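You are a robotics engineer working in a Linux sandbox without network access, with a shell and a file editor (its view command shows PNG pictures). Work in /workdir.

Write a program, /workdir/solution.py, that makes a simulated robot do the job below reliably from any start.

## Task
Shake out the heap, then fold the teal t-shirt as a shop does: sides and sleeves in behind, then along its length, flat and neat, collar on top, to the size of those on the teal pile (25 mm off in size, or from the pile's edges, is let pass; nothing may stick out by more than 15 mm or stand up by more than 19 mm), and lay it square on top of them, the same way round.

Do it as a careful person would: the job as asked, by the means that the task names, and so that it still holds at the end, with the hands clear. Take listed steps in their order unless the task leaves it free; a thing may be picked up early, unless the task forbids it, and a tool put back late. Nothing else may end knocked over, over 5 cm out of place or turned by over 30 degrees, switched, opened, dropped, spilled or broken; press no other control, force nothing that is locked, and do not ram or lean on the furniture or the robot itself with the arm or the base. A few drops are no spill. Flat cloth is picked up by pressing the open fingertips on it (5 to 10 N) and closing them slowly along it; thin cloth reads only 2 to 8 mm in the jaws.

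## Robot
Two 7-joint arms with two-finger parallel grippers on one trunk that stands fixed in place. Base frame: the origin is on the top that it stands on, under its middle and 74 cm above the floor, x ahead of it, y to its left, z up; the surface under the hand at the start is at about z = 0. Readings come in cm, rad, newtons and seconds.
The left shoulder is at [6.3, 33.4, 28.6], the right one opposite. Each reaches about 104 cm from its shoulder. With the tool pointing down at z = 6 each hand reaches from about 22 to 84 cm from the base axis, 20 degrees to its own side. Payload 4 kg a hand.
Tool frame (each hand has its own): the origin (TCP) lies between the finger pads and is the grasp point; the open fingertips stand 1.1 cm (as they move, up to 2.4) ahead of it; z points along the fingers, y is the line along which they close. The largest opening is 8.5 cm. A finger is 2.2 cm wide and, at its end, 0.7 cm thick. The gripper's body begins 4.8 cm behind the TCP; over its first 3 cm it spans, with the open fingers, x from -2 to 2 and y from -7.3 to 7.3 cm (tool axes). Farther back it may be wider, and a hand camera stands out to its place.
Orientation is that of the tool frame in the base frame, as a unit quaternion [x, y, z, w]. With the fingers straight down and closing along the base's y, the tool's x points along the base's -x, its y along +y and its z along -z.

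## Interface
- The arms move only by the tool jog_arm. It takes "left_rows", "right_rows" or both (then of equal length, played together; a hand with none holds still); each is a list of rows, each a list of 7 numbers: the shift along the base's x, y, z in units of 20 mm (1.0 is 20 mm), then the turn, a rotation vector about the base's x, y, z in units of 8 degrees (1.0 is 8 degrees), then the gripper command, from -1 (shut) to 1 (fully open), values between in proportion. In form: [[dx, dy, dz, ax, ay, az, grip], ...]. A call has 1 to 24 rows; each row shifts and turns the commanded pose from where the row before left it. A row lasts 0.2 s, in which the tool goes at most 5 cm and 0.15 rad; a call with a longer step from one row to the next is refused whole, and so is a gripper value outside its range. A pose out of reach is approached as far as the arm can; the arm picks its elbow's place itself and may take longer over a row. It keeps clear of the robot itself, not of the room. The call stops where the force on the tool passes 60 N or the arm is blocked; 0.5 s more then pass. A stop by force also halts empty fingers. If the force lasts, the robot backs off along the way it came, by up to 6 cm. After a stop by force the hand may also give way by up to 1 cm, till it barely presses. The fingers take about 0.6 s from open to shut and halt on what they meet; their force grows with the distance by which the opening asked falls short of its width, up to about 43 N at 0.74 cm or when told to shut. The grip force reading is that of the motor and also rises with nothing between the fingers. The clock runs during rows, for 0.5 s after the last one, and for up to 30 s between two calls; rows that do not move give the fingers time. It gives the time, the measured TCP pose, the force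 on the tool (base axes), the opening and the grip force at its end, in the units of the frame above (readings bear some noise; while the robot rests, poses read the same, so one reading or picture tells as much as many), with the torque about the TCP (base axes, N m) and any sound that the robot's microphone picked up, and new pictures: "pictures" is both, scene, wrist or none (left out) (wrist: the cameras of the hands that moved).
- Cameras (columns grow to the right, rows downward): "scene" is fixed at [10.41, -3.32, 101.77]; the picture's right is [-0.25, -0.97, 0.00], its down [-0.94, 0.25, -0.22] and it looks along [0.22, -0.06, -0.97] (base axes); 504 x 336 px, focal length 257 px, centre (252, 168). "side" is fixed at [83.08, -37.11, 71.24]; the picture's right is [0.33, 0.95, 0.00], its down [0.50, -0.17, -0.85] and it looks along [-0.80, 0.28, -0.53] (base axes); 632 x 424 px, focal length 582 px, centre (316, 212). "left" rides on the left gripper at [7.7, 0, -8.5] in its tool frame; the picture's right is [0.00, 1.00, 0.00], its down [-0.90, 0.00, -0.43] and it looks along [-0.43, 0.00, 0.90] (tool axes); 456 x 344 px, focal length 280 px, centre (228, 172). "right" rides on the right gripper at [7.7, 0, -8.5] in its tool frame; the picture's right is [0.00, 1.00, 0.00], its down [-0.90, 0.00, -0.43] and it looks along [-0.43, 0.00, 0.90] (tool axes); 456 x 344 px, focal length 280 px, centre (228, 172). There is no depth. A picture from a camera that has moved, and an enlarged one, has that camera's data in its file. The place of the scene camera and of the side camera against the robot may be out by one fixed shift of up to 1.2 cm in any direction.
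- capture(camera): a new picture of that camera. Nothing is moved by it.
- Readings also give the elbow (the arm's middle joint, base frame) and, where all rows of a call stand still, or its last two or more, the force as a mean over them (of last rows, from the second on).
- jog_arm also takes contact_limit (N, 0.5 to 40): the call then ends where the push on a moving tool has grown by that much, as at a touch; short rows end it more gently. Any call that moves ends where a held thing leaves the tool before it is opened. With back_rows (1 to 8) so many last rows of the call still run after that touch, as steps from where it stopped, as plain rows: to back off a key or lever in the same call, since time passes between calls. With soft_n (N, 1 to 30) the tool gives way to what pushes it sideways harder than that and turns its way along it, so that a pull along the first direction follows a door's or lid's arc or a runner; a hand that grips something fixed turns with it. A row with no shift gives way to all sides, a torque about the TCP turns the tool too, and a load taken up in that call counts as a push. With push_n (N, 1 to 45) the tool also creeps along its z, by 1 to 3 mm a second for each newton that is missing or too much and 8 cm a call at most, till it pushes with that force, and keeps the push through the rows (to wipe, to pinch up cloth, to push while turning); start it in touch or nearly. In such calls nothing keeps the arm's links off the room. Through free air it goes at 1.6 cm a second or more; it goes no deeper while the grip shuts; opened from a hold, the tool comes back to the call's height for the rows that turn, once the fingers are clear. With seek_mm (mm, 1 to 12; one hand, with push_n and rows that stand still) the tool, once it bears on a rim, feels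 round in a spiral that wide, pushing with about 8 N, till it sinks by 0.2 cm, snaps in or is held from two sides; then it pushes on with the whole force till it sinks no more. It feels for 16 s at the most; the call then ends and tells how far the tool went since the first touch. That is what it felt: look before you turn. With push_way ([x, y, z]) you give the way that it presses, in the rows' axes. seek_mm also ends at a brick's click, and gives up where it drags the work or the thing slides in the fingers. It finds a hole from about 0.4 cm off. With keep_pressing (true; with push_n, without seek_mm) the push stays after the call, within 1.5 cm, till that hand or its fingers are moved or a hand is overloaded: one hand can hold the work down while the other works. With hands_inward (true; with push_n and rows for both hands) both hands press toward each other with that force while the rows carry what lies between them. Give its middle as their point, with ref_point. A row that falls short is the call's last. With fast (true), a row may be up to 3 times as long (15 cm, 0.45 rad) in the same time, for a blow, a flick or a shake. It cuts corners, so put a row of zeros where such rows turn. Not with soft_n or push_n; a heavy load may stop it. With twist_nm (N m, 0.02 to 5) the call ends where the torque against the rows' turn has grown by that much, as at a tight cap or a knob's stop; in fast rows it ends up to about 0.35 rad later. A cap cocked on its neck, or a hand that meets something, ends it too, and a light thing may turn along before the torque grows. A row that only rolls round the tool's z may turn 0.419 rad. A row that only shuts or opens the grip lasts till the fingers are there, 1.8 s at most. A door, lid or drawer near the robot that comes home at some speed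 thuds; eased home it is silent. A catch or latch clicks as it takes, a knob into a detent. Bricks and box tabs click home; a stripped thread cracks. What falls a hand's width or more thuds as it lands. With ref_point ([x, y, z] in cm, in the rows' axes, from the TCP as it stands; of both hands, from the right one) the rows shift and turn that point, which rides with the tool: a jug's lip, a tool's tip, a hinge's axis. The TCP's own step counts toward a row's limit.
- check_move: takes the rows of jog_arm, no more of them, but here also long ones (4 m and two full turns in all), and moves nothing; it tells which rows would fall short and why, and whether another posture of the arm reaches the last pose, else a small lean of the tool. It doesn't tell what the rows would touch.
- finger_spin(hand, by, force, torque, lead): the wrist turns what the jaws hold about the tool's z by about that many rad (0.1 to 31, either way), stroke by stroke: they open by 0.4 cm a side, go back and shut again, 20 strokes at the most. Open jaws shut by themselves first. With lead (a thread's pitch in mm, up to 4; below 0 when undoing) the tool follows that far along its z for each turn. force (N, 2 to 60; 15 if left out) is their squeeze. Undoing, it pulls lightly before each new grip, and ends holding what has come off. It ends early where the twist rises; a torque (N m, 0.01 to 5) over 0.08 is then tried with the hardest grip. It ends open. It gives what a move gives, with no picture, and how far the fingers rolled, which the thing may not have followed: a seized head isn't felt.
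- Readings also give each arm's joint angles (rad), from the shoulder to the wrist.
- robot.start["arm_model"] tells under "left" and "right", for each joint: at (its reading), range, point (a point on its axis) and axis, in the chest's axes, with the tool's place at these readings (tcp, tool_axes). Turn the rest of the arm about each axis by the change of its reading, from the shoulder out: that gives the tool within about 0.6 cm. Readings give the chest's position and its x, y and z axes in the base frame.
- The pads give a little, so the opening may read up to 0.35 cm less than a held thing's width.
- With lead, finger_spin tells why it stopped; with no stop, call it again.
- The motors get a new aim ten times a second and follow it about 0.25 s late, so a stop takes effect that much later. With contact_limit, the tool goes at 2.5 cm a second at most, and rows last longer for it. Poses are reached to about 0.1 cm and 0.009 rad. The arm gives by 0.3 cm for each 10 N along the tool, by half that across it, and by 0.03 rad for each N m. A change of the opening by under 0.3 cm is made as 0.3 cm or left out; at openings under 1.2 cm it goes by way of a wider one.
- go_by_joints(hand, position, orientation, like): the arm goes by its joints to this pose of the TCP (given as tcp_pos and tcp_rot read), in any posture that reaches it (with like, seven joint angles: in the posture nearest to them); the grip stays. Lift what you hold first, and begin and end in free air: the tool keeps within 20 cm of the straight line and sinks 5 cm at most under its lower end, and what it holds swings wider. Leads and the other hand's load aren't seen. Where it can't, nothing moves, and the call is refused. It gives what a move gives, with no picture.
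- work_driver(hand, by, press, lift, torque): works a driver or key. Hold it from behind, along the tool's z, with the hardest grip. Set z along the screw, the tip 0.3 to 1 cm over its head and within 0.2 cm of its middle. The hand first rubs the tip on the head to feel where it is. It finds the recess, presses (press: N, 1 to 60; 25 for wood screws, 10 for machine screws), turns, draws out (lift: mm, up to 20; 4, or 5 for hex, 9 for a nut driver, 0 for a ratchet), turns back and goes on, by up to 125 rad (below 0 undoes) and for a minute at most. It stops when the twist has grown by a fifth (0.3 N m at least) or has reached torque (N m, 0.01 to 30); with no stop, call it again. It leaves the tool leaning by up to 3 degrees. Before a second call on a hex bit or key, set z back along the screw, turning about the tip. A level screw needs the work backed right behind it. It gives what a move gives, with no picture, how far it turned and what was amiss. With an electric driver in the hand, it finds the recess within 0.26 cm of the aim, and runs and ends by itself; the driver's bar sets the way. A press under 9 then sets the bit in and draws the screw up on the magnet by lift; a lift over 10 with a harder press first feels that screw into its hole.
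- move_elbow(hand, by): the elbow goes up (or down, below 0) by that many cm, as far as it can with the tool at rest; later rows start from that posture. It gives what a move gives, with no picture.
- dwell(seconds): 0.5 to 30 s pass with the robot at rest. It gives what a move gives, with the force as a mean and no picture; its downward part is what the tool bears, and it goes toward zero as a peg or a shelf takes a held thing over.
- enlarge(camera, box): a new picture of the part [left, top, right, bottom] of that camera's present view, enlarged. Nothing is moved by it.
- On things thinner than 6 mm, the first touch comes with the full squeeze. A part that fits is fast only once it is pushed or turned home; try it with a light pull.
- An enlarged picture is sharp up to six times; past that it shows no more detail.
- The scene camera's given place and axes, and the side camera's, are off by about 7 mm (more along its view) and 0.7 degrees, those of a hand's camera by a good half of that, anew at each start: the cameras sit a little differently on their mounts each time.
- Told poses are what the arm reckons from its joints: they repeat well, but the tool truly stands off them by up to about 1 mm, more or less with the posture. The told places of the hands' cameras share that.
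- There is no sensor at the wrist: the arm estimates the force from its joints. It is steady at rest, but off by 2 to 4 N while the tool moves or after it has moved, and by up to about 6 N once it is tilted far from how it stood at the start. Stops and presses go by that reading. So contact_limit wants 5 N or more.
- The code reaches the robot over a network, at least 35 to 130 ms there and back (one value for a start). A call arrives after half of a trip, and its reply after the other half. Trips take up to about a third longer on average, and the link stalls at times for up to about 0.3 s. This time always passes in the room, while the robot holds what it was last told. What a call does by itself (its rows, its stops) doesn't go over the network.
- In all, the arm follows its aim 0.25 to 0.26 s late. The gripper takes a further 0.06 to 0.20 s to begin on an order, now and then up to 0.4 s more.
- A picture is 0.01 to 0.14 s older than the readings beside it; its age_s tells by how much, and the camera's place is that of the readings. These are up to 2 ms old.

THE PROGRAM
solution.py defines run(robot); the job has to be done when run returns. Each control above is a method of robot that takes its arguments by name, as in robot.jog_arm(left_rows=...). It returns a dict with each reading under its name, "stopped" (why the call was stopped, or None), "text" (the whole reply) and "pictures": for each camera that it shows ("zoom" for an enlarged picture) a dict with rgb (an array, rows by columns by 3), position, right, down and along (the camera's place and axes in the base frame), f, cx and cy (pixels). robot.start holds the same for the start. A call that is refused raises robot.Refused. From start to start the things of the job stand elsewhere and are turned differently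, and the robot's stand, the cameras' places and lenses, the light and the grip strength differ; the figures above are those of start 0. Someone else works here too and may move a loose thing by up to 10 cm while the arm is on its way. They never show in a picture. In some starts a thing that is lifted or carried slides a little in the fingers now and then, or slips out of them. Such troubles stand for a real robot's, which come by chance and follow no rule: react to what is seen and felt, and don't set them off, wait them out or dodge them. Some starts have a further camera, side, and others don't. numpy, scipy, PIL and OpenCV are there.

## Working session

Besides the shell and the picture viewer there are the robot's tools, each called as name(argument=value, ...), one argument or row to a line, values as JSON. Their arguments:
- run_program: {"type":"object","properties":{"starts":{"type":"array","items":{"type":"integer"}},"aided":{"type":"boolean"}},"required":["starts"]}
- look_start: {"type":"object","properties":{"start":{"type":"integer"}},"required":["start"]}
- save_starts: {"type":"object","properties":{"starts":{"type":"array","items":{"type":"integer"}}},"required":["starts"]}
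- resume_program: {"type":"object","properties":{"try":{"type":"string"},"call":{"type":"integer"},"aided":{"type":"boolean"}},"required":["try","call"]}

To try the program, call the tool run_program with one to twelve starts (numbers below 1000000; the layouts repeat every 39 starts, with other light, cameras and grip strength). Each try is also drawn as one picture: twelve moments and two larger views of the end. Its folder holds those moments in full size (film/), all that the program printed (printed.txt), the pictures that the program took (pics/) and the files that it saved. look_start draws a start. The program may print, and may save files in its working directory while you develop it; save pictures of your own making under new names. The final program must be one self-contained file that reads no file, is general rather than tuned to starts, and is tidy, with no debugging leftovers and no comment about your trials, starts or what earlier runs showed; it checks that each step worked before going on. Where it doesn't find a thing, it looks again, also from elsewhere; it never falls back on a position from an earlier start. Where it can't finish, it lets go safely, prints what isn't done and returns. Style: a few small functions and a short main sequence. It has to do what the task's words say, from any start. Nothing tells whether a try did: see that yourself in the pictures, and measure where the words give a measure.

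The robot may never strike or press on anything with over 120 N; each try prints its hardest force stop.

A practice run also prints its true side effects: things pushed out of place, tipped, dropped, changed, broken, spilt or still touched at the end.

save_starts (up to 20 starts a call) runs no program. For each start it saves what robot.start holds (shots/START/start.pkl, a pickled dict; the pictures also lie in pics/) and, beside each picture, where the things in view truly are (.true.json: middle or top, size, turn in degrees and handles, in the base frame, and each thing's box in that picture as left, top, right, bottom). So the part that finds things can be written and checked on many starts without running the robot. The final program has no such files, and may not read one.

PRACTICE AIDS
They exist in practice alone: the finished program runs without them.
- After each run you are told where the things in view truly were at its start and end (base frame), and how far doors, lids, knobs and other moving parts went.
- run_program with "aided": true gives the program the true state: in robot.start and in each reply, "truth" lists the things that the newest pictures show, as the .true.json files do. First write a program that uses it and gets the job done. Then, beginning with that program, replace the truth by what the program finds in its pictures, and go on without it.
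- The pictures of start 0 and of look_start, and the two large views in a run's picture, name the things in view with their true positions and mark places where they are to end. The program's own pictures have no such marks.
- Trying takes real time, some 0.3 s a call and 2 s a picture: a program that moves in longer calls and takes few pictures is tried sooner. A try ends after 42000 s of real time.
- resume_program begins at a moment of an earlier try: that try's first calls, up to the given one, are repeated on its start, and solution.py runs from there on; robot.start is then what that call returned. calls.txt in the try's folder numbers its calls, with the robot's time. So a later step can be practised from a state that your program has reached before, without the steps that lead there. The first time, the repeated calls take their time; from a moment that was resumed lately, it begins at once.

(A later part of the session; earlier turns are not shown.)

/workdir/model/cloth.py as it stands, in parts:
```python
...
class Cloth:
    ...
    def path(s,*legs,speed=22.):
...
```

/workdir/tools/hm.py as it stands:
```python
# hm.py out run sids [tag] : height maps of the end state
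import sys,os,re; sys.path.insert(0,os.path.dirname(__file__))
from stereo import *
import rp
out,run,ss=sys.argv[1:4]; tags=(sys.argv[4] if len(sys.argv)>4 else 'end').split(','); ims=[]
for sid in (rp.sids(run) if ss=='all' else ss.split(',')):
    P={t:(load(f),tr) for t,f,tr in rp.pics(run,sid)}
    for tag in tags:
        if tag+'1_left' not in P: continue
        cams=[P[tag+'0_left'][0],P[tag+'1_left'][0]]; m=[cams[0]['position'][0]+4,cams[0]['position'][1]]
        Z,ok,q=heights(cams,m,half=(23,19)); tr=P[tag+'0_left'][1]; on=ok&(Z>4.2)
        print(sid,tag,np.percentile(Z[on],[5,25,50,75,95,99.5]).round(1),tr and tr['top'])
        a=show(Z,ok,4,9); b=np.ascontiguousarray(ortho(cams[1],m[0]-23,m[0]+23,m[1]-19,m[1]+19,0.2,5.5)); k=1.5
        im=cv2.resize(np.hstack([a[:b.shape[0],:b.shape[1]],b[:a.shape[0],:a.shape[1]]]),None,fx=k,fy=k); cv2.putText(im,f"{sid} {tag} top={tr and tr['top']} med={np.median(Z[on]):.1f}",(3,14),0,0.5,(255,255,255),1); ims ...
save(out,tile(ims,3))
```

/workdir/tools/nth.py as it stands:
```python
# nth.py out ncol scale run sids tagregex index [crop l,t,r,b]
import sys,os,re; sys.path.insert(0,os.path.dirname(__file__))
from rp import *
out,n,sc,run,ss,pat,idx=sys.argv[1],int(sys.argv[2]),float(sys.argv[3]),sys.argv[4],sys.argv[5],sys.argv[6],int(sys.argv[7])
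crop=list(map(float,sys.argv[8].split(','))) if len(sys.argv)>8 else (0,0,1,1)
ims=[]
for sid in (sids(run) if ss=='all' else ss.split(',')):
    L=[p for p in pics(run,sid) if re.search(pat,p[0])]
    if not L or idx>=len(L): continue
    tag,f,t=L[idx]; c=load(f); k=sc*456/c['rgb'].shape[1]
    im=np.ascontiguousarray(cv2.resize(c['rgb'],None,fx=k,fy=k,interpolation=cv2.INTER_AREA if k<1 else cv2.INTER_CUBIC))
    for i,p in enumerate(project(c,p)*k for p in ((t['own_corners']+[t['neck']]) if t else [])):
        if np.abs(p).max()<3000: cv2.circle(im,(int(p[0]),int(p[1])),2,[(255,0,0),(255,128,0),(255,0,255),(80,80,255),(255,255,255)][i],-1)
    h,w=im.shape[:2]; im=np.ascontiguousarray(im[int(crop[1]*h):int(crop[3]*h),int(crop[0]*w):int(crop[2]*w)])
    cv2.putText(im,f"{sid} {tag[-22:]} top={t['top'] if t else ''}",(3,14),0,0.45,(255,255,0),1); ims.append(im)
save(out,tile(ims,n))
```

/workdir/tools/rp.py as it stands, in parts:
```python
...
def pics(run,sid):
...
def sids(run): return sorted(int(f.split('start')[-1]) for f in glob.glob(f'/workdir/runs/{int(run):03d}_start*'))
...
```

```bash
cd /workdir; python tools/nth.py view/a.png 4 0.85 17 all 'look_at_packet|trouble_scene' 0; python tools/nth.py view/b.png 4 0.85 17 all 'fold_far_side-overview' 0 0.05,0.2,0.95,0.95; tail -5 runs/017_start19/log.txt | cut -c1-250; tail -6 runs/017_start21/log.txt | cut -c1-250;  tail -4 runs/017_start12/log.txt | cut -c1-200; tail -4 runs/017_start8/log.txt | cut -c1-200
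```

```text
97 fold_length/take_corners/take/pinch/move t=263.4 real=3268 | [14.93, 17.9, 8.29] F[-0.9, 0.2, 0.4] w4.05/0.2 | [39.49, 17.24, 8.03] F[0.4, -0.6, 0.9] w4.01/0.1 
## SHORT hand=left want=[11.8, 17.8, 1.8]
TROUBLE the left hand did not get to its place
98 PIC trouble_scene [[21.2, 17.7, 0.9], [34.7, 16.5, 2.5], [22.6, -35.6, 2.3], [33.3, -35.4, 1.4]] neck [26.4, -49.2, 0.2] open 0.51 top 4.1 box [[13.8, -47.5, 0.6], [38.6, -49.1, 1.0], [39.9, 17.4, 0.6], [13.4, 17.7, 0.2]]
99 PIC trouble_side [[21.2, 17.7, 0.9], [34.7, 16.5, 2.5], [22.6, -35.6, 2.3], [33.3, -35.4, 1.4]] neck [26.4, -49.2, 0.2] open 0.51 top 4.1 box [[13.8, -47.5, 0.6], [38.6, -49.1, 1.0], [39.9, 17.4, 0.6], [13.4, 17.7, 0.2]]
113 lay_on_pile/take_corners/take/pinch/move t=280.6 real=3380 | [55.35, -3.32, 8.98] F[-1.0, 0.7, 0.4] w8.03/0.1 | [28.8, -2.13, 9.03] F[-0.6, 0.3, -1.0] w8.03/0.0 
114 lay_on_pile/take_corners/take/pinch/move t=281.8 real=3388 | [55.48, -3.34, 3.02] F[-0.3, 0.9, 1.0] w8.03/0.0 | [28.76, -2.34, 3.07] F[-0.6, -0.5, 0.9] w8.03/0.4 
115 lay_on_pile/take_corners/take/pinch t=287.4 real=3505 | [55.47, -3.36, 2.38] F[-0.1, 2.0, 1.5] w2.33/0.4 | [29.07, -2.18, 3.18] F[0.7, 0.2, 4.9] w2.17/1.8 STOP stopped in row 7 (left hand): the held thing left the tool; the commanded pose is now 
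TROUBLE stopped in row 7 (left hand): the held thing left the tool; the commanded pose is now the measured one
116 PIC trouble_scene [[32.3, -27.1, 1.4], [52.7, -25.0, 1.2], [44.1, -24.0, 2.4], [45.3, -21.6, 0.5]] neck [39.2, -34.8, 0.2] open 0.29 top 5.1 box [[52.5, -35.6, 0.5], [55.8, -3.4, 1.4], [26.6, 0.9, 0.9], [25.9, -32.2, 1.0]]
117 PIC trouble_side [[32.3, -27.1, 1.4], [52.7, -25.0, 1.2], [44.1, -24.0, 2.4], [45.3, -21.6, 0.5]] neck [39.2, -34.8, 0.2] open 0.29 top 5.1 box [[52.5, -35.6, 0.5], [55.8, -3.4, 1.4], [26.6, 0.9, 0.9], [25.9, -32.2, 1.0]]
## collar neck=[43.4, -24.8, 0.0] heading=135.5 score=0.29 yellow=0.0
TROUBLE the collar does not lie open
101 PIC trouble_scene [[34.5, -2.3, 19.8], [53.4, -4.9, 20.0], [38.7, -10.7, 2.3], [46.4, -9.7, 1.3]] neck [38.4, -23.2, 0.2] open 0.27 top 21.5 box [[48.6, -24.5, 1.2], [54.0, 9.5, 1.6], [27.8, 10.7,
102 PIC trouble_side [[34.5, -2.4, 19.9], [53.4, -4.9, 20.0], [38.7, -10.7, 2.3], [46.4, -9.7, 1.3]] neck [38.4, -23.2, 0.2] open 0.27 top 21.5 box [[48.6, -24.5, 1.2], [54.0, 9.5, 1.6], [27.8, 10.7, 
## collar neck=[41.5, -13.2, 0.0] heading=70.7 score=0.43 yellow=0.0
TROUBLE the collar does not lie open
111 PIC trouble_scene [[31.2, -3.6, 18.0], [49.7, -7.5, 19.2], [31.8, -12.7, 4.4], [42.9, -11.8, 0.5]] neck [35.0, -24.7, 0.2] open 0.28 top 21.3 box [[45.9, -27.1, 0.5], [53.5, 7.7, 2.4], [25.8, 8.6,
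112 PIC trouble_side [[31.2, -3.6, 18.0], [49.7, -7.5, 19.2], [31.8, -12.7, 4.4], [42.9, -11.8, 0.5]] neck [35.0, -24.7, 0.2] open 0.28 top 21.3 box [[45.9, -27.1, 0.5], [53.5, 7.7, 2.4], [25.8, 8.6, 
```

View /workdir/view/a.png

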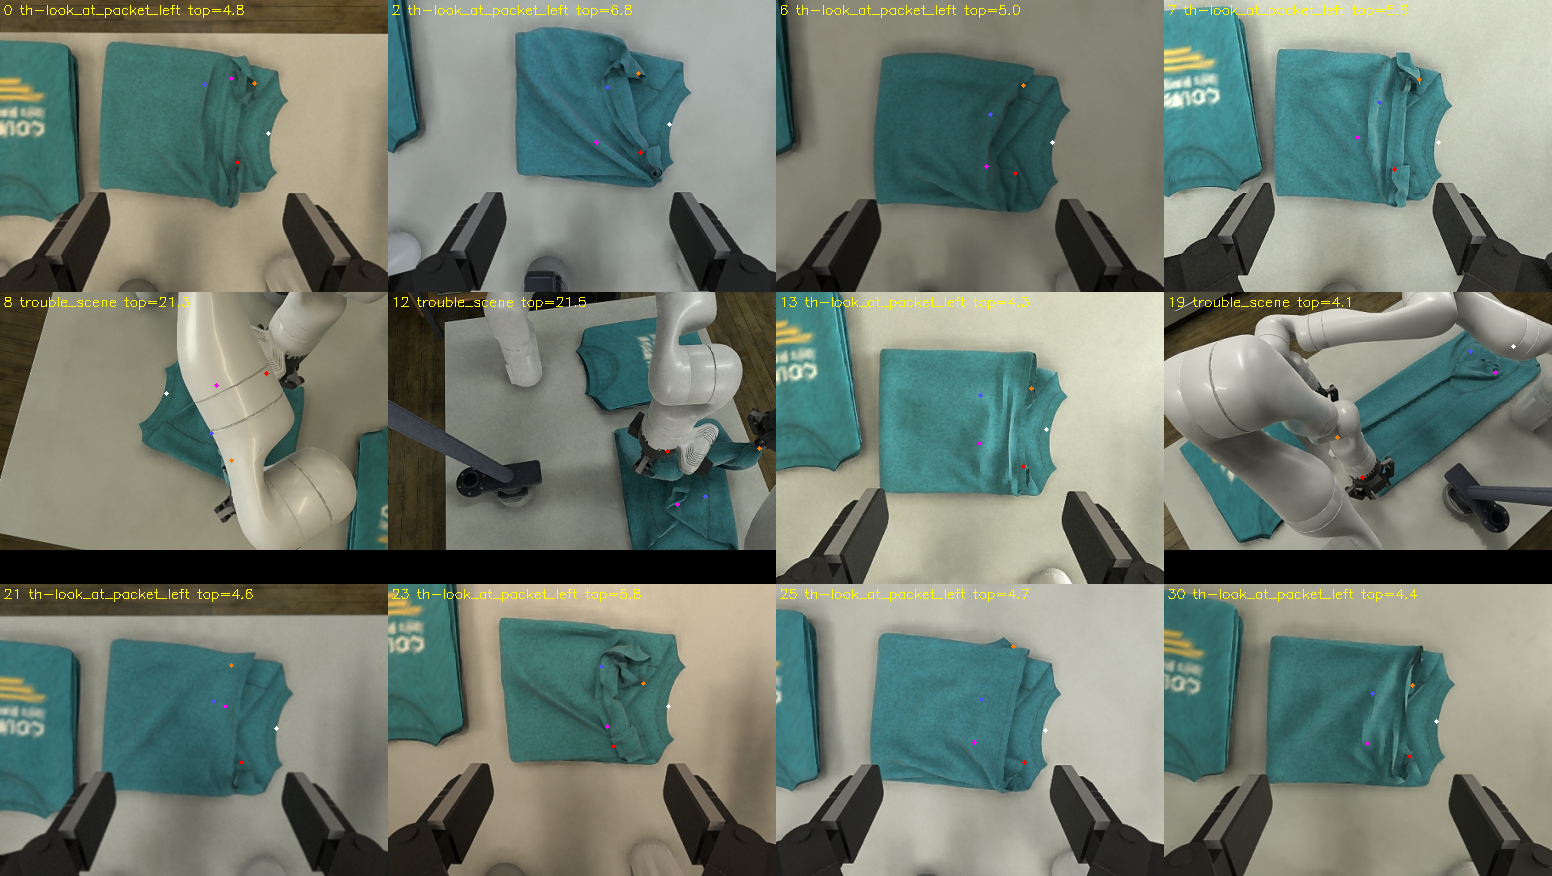

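View /workdir/view/b.png

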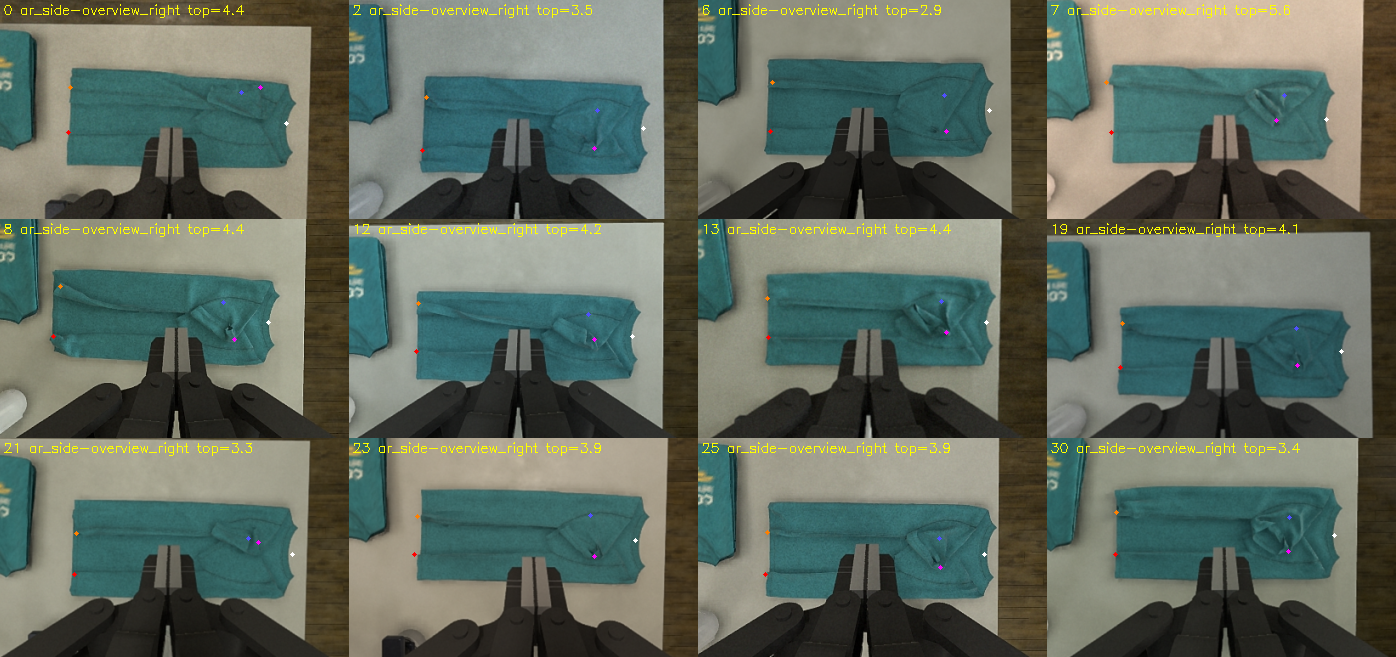

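```bash
cd /workdir; python tools/hm.py view/a.png 17 0,2,25,6,13,23,30 end,pat
```

```text
0 end [4.8 5.6 6.2 6.6 7.2 7.4] 7.6
0 pat [5.  5.6 6.2 6.6 7.  7.2] 7.0
2 end [4.6 5.4 6.  6.4 7.2 7.6] 8.4
2 pat [4.6 5.4 5.8 6.4 6.8 7.2] 7.7
25 end [4.8 5.4 6.  6.4 7.  7.2] 7.5
25 pat [4.8 5.4 5.8 6.2 6.6 7. ] 7.2
6 end [4.8 5.4 6.4 6.8 7.4 8. ] 7.9
6 pat [4.6 5.2 6.  6.4 7.  7.2] 7.3
13 end [5.  5.4 6.  7.  7.4 7.6] 7.3
23 end [4.8 5.2 5.8 6.4 7.2 7.4] 8.0
23 pat [4.8 5.4 5.8 6.4 6.8 7. ] 7.3
30 end [4.8 5.6 6.2 6.6 7.2 7.4] 7.4
```

View /workdir/view/a.png

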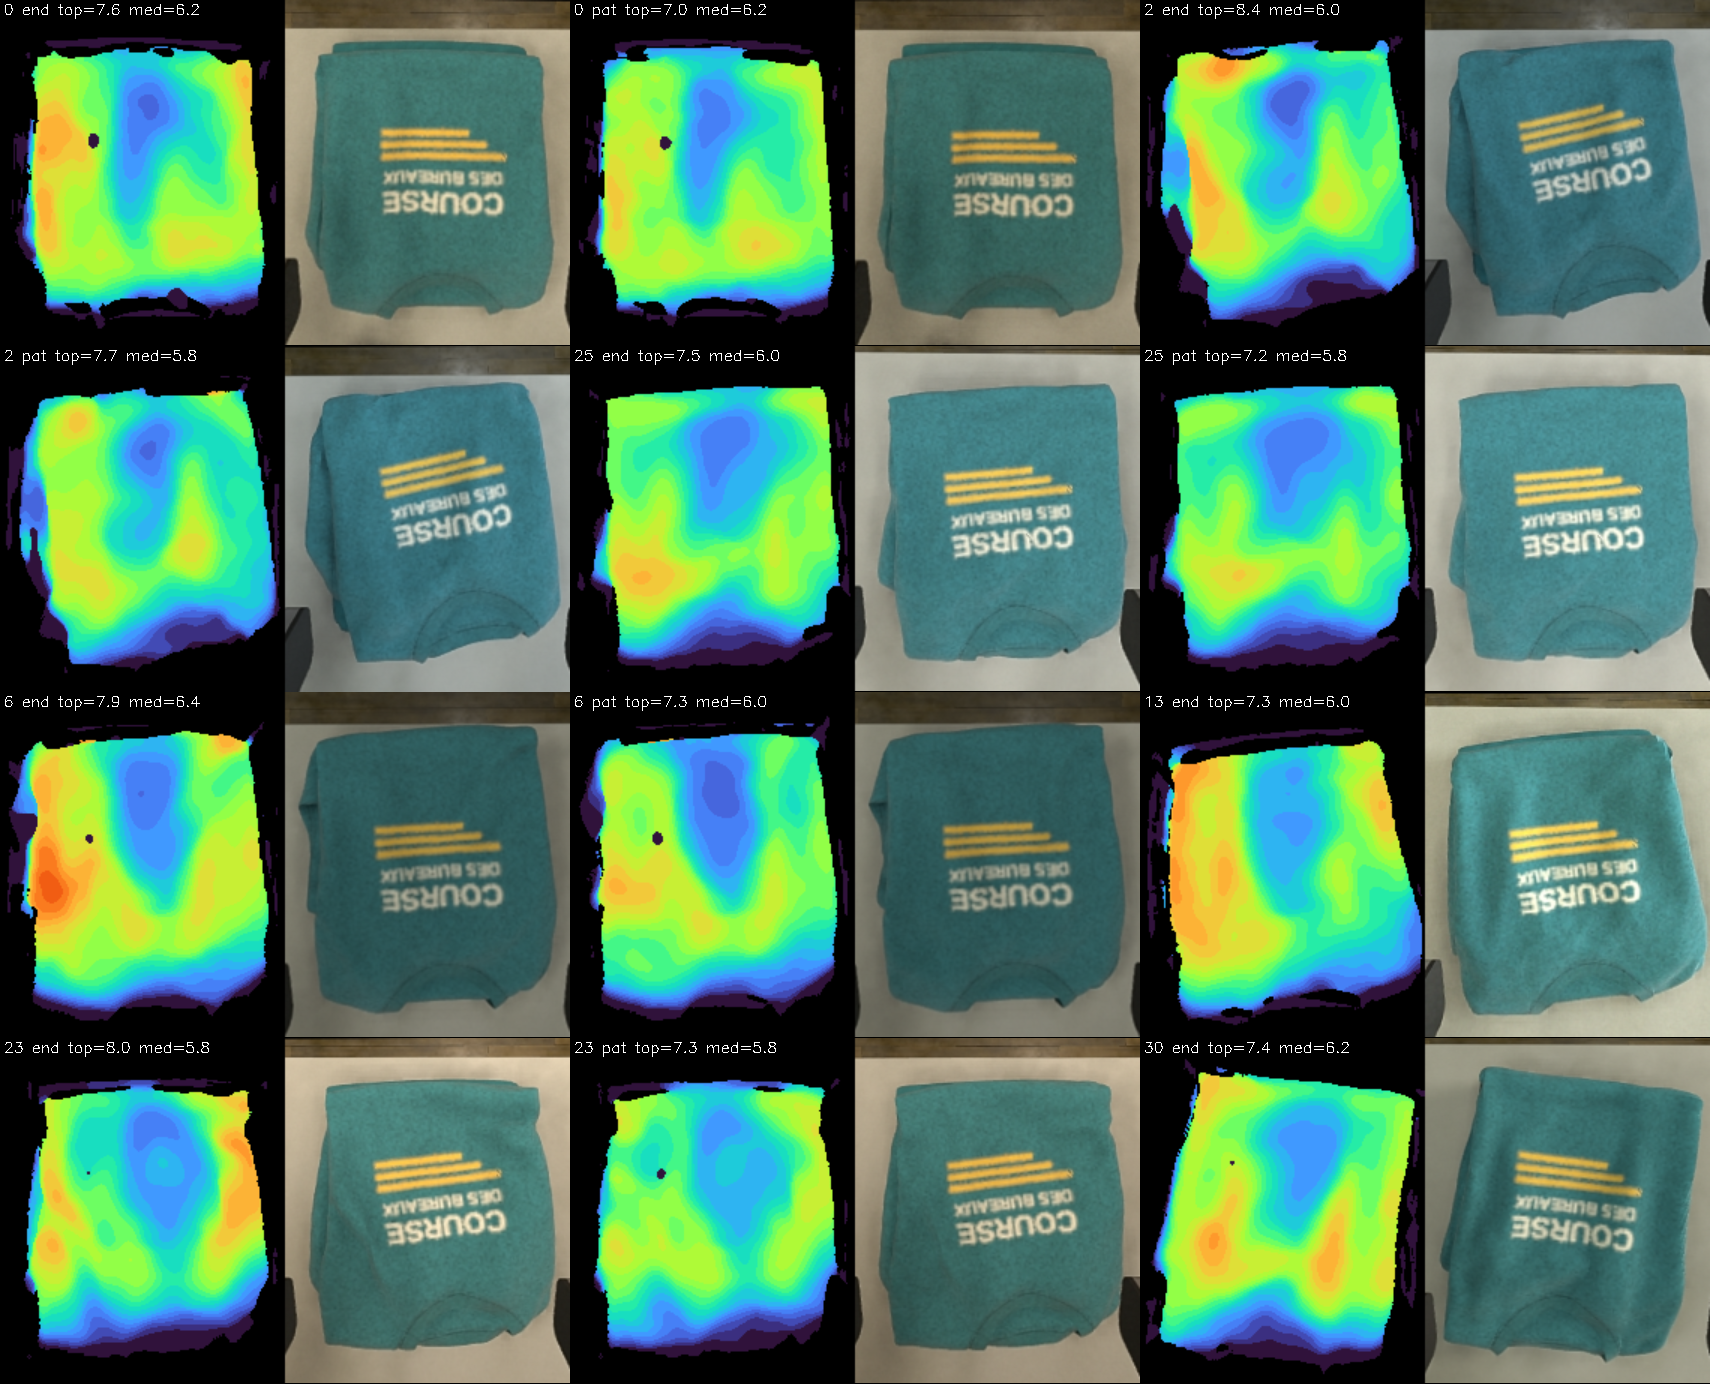

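```bash
cd /workdir; cat > tools/foldaim.py <<'EOF'
import sys,re,json,numpy as np; sys.path.insert(0,'/workdir/tools')
from rp import pics,sids
for run in sys.argv[1:]:
  for sid in sids(run):
    lines=open(f'/workdir/runs/{int(run):03d}_start{sid}/log.txt').read().split('\n')
    i=[k for k,l in enumerate(lines) if 'PIC fold_length_right' in l]
    P=[t for tag,f,t in pics(run,sid) if 'look_at_packet' in tag]
    if not i or not P: continue
    i=i[0]; m=re.search(r'neck=(\[.*?\]) heading=(\S+) score=(\S+)',lines[i+1]); neck=np.array(json.loads(m.group(1)))[:2]; h=float(m.group(2))
    hands=np.array([json.loads(x) for x in re.findall(r'\| (\[.*?\]) F',lines[i-2])]).mean(0)[:2]
    def ax(t):
        B=np.array(t['box'])[:,:2]; B=B[np.argsort(B[:,1])]; s=B[:2][np.argsort(B[:2,0])]; f=B[2:][np.argsort(B[2:,0])]
        b=lambda v:np.degrees(np.arctan2(v[1],v[0]))
        return b(f.mean(0)-np.array(t['neck'][:2])),b(s[1]-s[0])+90,b(f[1]-f[0])+90,f.mean(0)
    a,s,f,c=ax(P[0]); g=np.degrees(np.arctan2(*(hands-neck)[::-1])); a0=ax([t for tag,_,t in pics(run,sid) if tag=='fold_length_right'][0])
    print(run,f'{sid:2d} collarfit {h:5.1f} geo {g:5.1f} | mid: axis {a0[0]:5.1f} fold {a0[2]:5.1f} | end: axis {a:5.1f} shoulders {s:5.1f} fold {f:5.1f} skew {f-a:+5.1f} neckerr',np.round(neck-P[0]['neck'][:2],1), 'L',round(np.linalg.norm(c-P[0]['neck'][:2])+2.6,1))
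EOF
python tools/foldaim.py 16 17
```

```text
16  0 collarfit  82.2 geo  82.9 | mid: axis  82.6 fold  85.3 | end: axis  82.6 shoulders  78.5 fold  83.9 skew  +1.3 neckerr [-1.3  0.7] L 36.5
16  2 collarfit  84.6 geo  86.4 | mid: axis  86.5 fold  86.3 | end: axis  85.6 shoulders  84.5 fold  81.8 skew  -3.8 neckerr [-0.4  1.5] L 37.1
16  6 collarfit  85.9 geo  89.7 | mid: axis  88.8 fold  88.2 | end: axis  85.8 shoulders  85.0 fold  83.2 skew  -2.6 neckerr [0.4 2. ] L 37.1
16  7 collarfit  83.1 geo  84.9 | mid: axis  84.5 fold  90.0 | end: axis  76.9 shoulders  74.9 fold  78.5 skew  +1.6 neckerr [2.5 2.8] L 36.0
16  8 collarfit  80.6 geo  85.1 | mid: axis  84.5 fold  88.2 | end: axis  72.1 shoulders  70.1 fold  73.4 skew  +1.3 neckerr [3.8 3.5] L 35.9
16 12 collarfit  84.1 geo  85.3 | mid: axis  85.5 fold  89.2 | end: axis  85.5 shoulders  83.7 fold  87.6 skew  +2.1 neckerr [0.6 1.1] L 36.2
16 13 collarfit  82.5 geo  86.1 | mid: axis  84.8 fold  86.3 | end: axis  83.9 shoulders  85.2 fold  83.1 skew  -0.8 neckerr [0.7 0.7] L 36.7
16 19 collarfit  64.9 geo  85.7 | mid: axis  80.1 fold  84.3 | end: axis  79.8 shoulders  73.9 fold  77.6 skew  -2.2 neckerr [ 6.  29.9] L 37.9
16 21 collarfit  78.3 geo  83.8 | mid: axis  82.1 fold  86.2 | end: axis  81.7 shoulders  79.6 fold  79.9 skew  -1.8 neckerr [1.2 1.9] L 37.0
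16 23 collarfit  82.5 geo  87.6 | mid: axis  85.7 fold  87.1 | end: axis  84.3 shoulders  85.9 fold  84.1 skew  -0.2 neckerr [ 0.5 -0.4] L 35.4
16 25 collarfit  83.2 geo  84.3 | mid: axis  85.5 fold  89.4 | end: axis  85.2 shoulders  79.7 fold  87.2 skew  +2.0 neckerr [1.3 0.2] L 35.4
16 30 collarfit  87.6 geo  87.5 | mid: axis  88.8 fold  90.8 | end: axis  89.1 shoulders  82.7 fold  90.2 skew  +1.1 neckerr [0.5 0.9] L 36.3
17  0 collarfit  82.6 geo  84.0 | mid: axis  82.9 fold  85.8 | end: axis  83.8 shoulders  86.6 fold  85.6 skew  +1.8 neckerr [-0.7  0.3] L 37.0
17  2 collarfit 103.6 geo  83.0 | mid: axis  81.0 fold  90.0 | end: axis  82.4 shoulders  80.0 fold  86.9 skew  +4.4 neckerr [2.9 3. ] L 34.0
17  6 collarfit  82.8 geo  84.7 | mid: axis  84.9 fold  86.3 | end: axis  85.6 shoulders  82.5 fold  84.0 skew  -1.6 neckerr [1.1 1.8] L 37.9
17  7 collarfit  83.4 geo  84.6 | mid: axis  84.3 fold  86.9 | end: axis  84.3 shoulders  85.7 fold  86.9 skew  +2.6 neckerr [1.3 0.9] L 35.6
17 13 collarfit  85.4 geo  88.6 | mid: axis  87.1 fold  87.4 | end: axis  87.1 shoulders  84.7 fold  89.0 skew  +1.9 neckerr [0.9 0.4] L 36.8
17 21 collarfit  82.6 geo  87.7 | mid: axis  86.9 fold  86.6 | end: axis  85.6 shoulders  84.2 fold  83.5 skew  -2.0 neckerr [1.5 1.6] L 37.5
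17 23 collarfit  96.6 geo  88.3 | mid: axis  86.0 fold  89.2 | end: axis  85.6 shoulders  85.4 fold  91.3 skew  +5.7 neckerr [0.7 2.2] L 35.5
17 25 collarfit  81.0 geo  86.1 | mid: axis  84.0 fold  87.9 | end: axis  84.0 shoulders  82.6 fold  85.4 skew  +1.4 neckerr [1.3 0.1] L 37.2
17 30 collarfit  85.5 geo  90.2 | mid: axis  88.9 fold  89.6 | end: axis  87.2 shoulders  86.6 fold  86.4 skew  -0.9 neckerr [0.9 1. ] L 36.8
```

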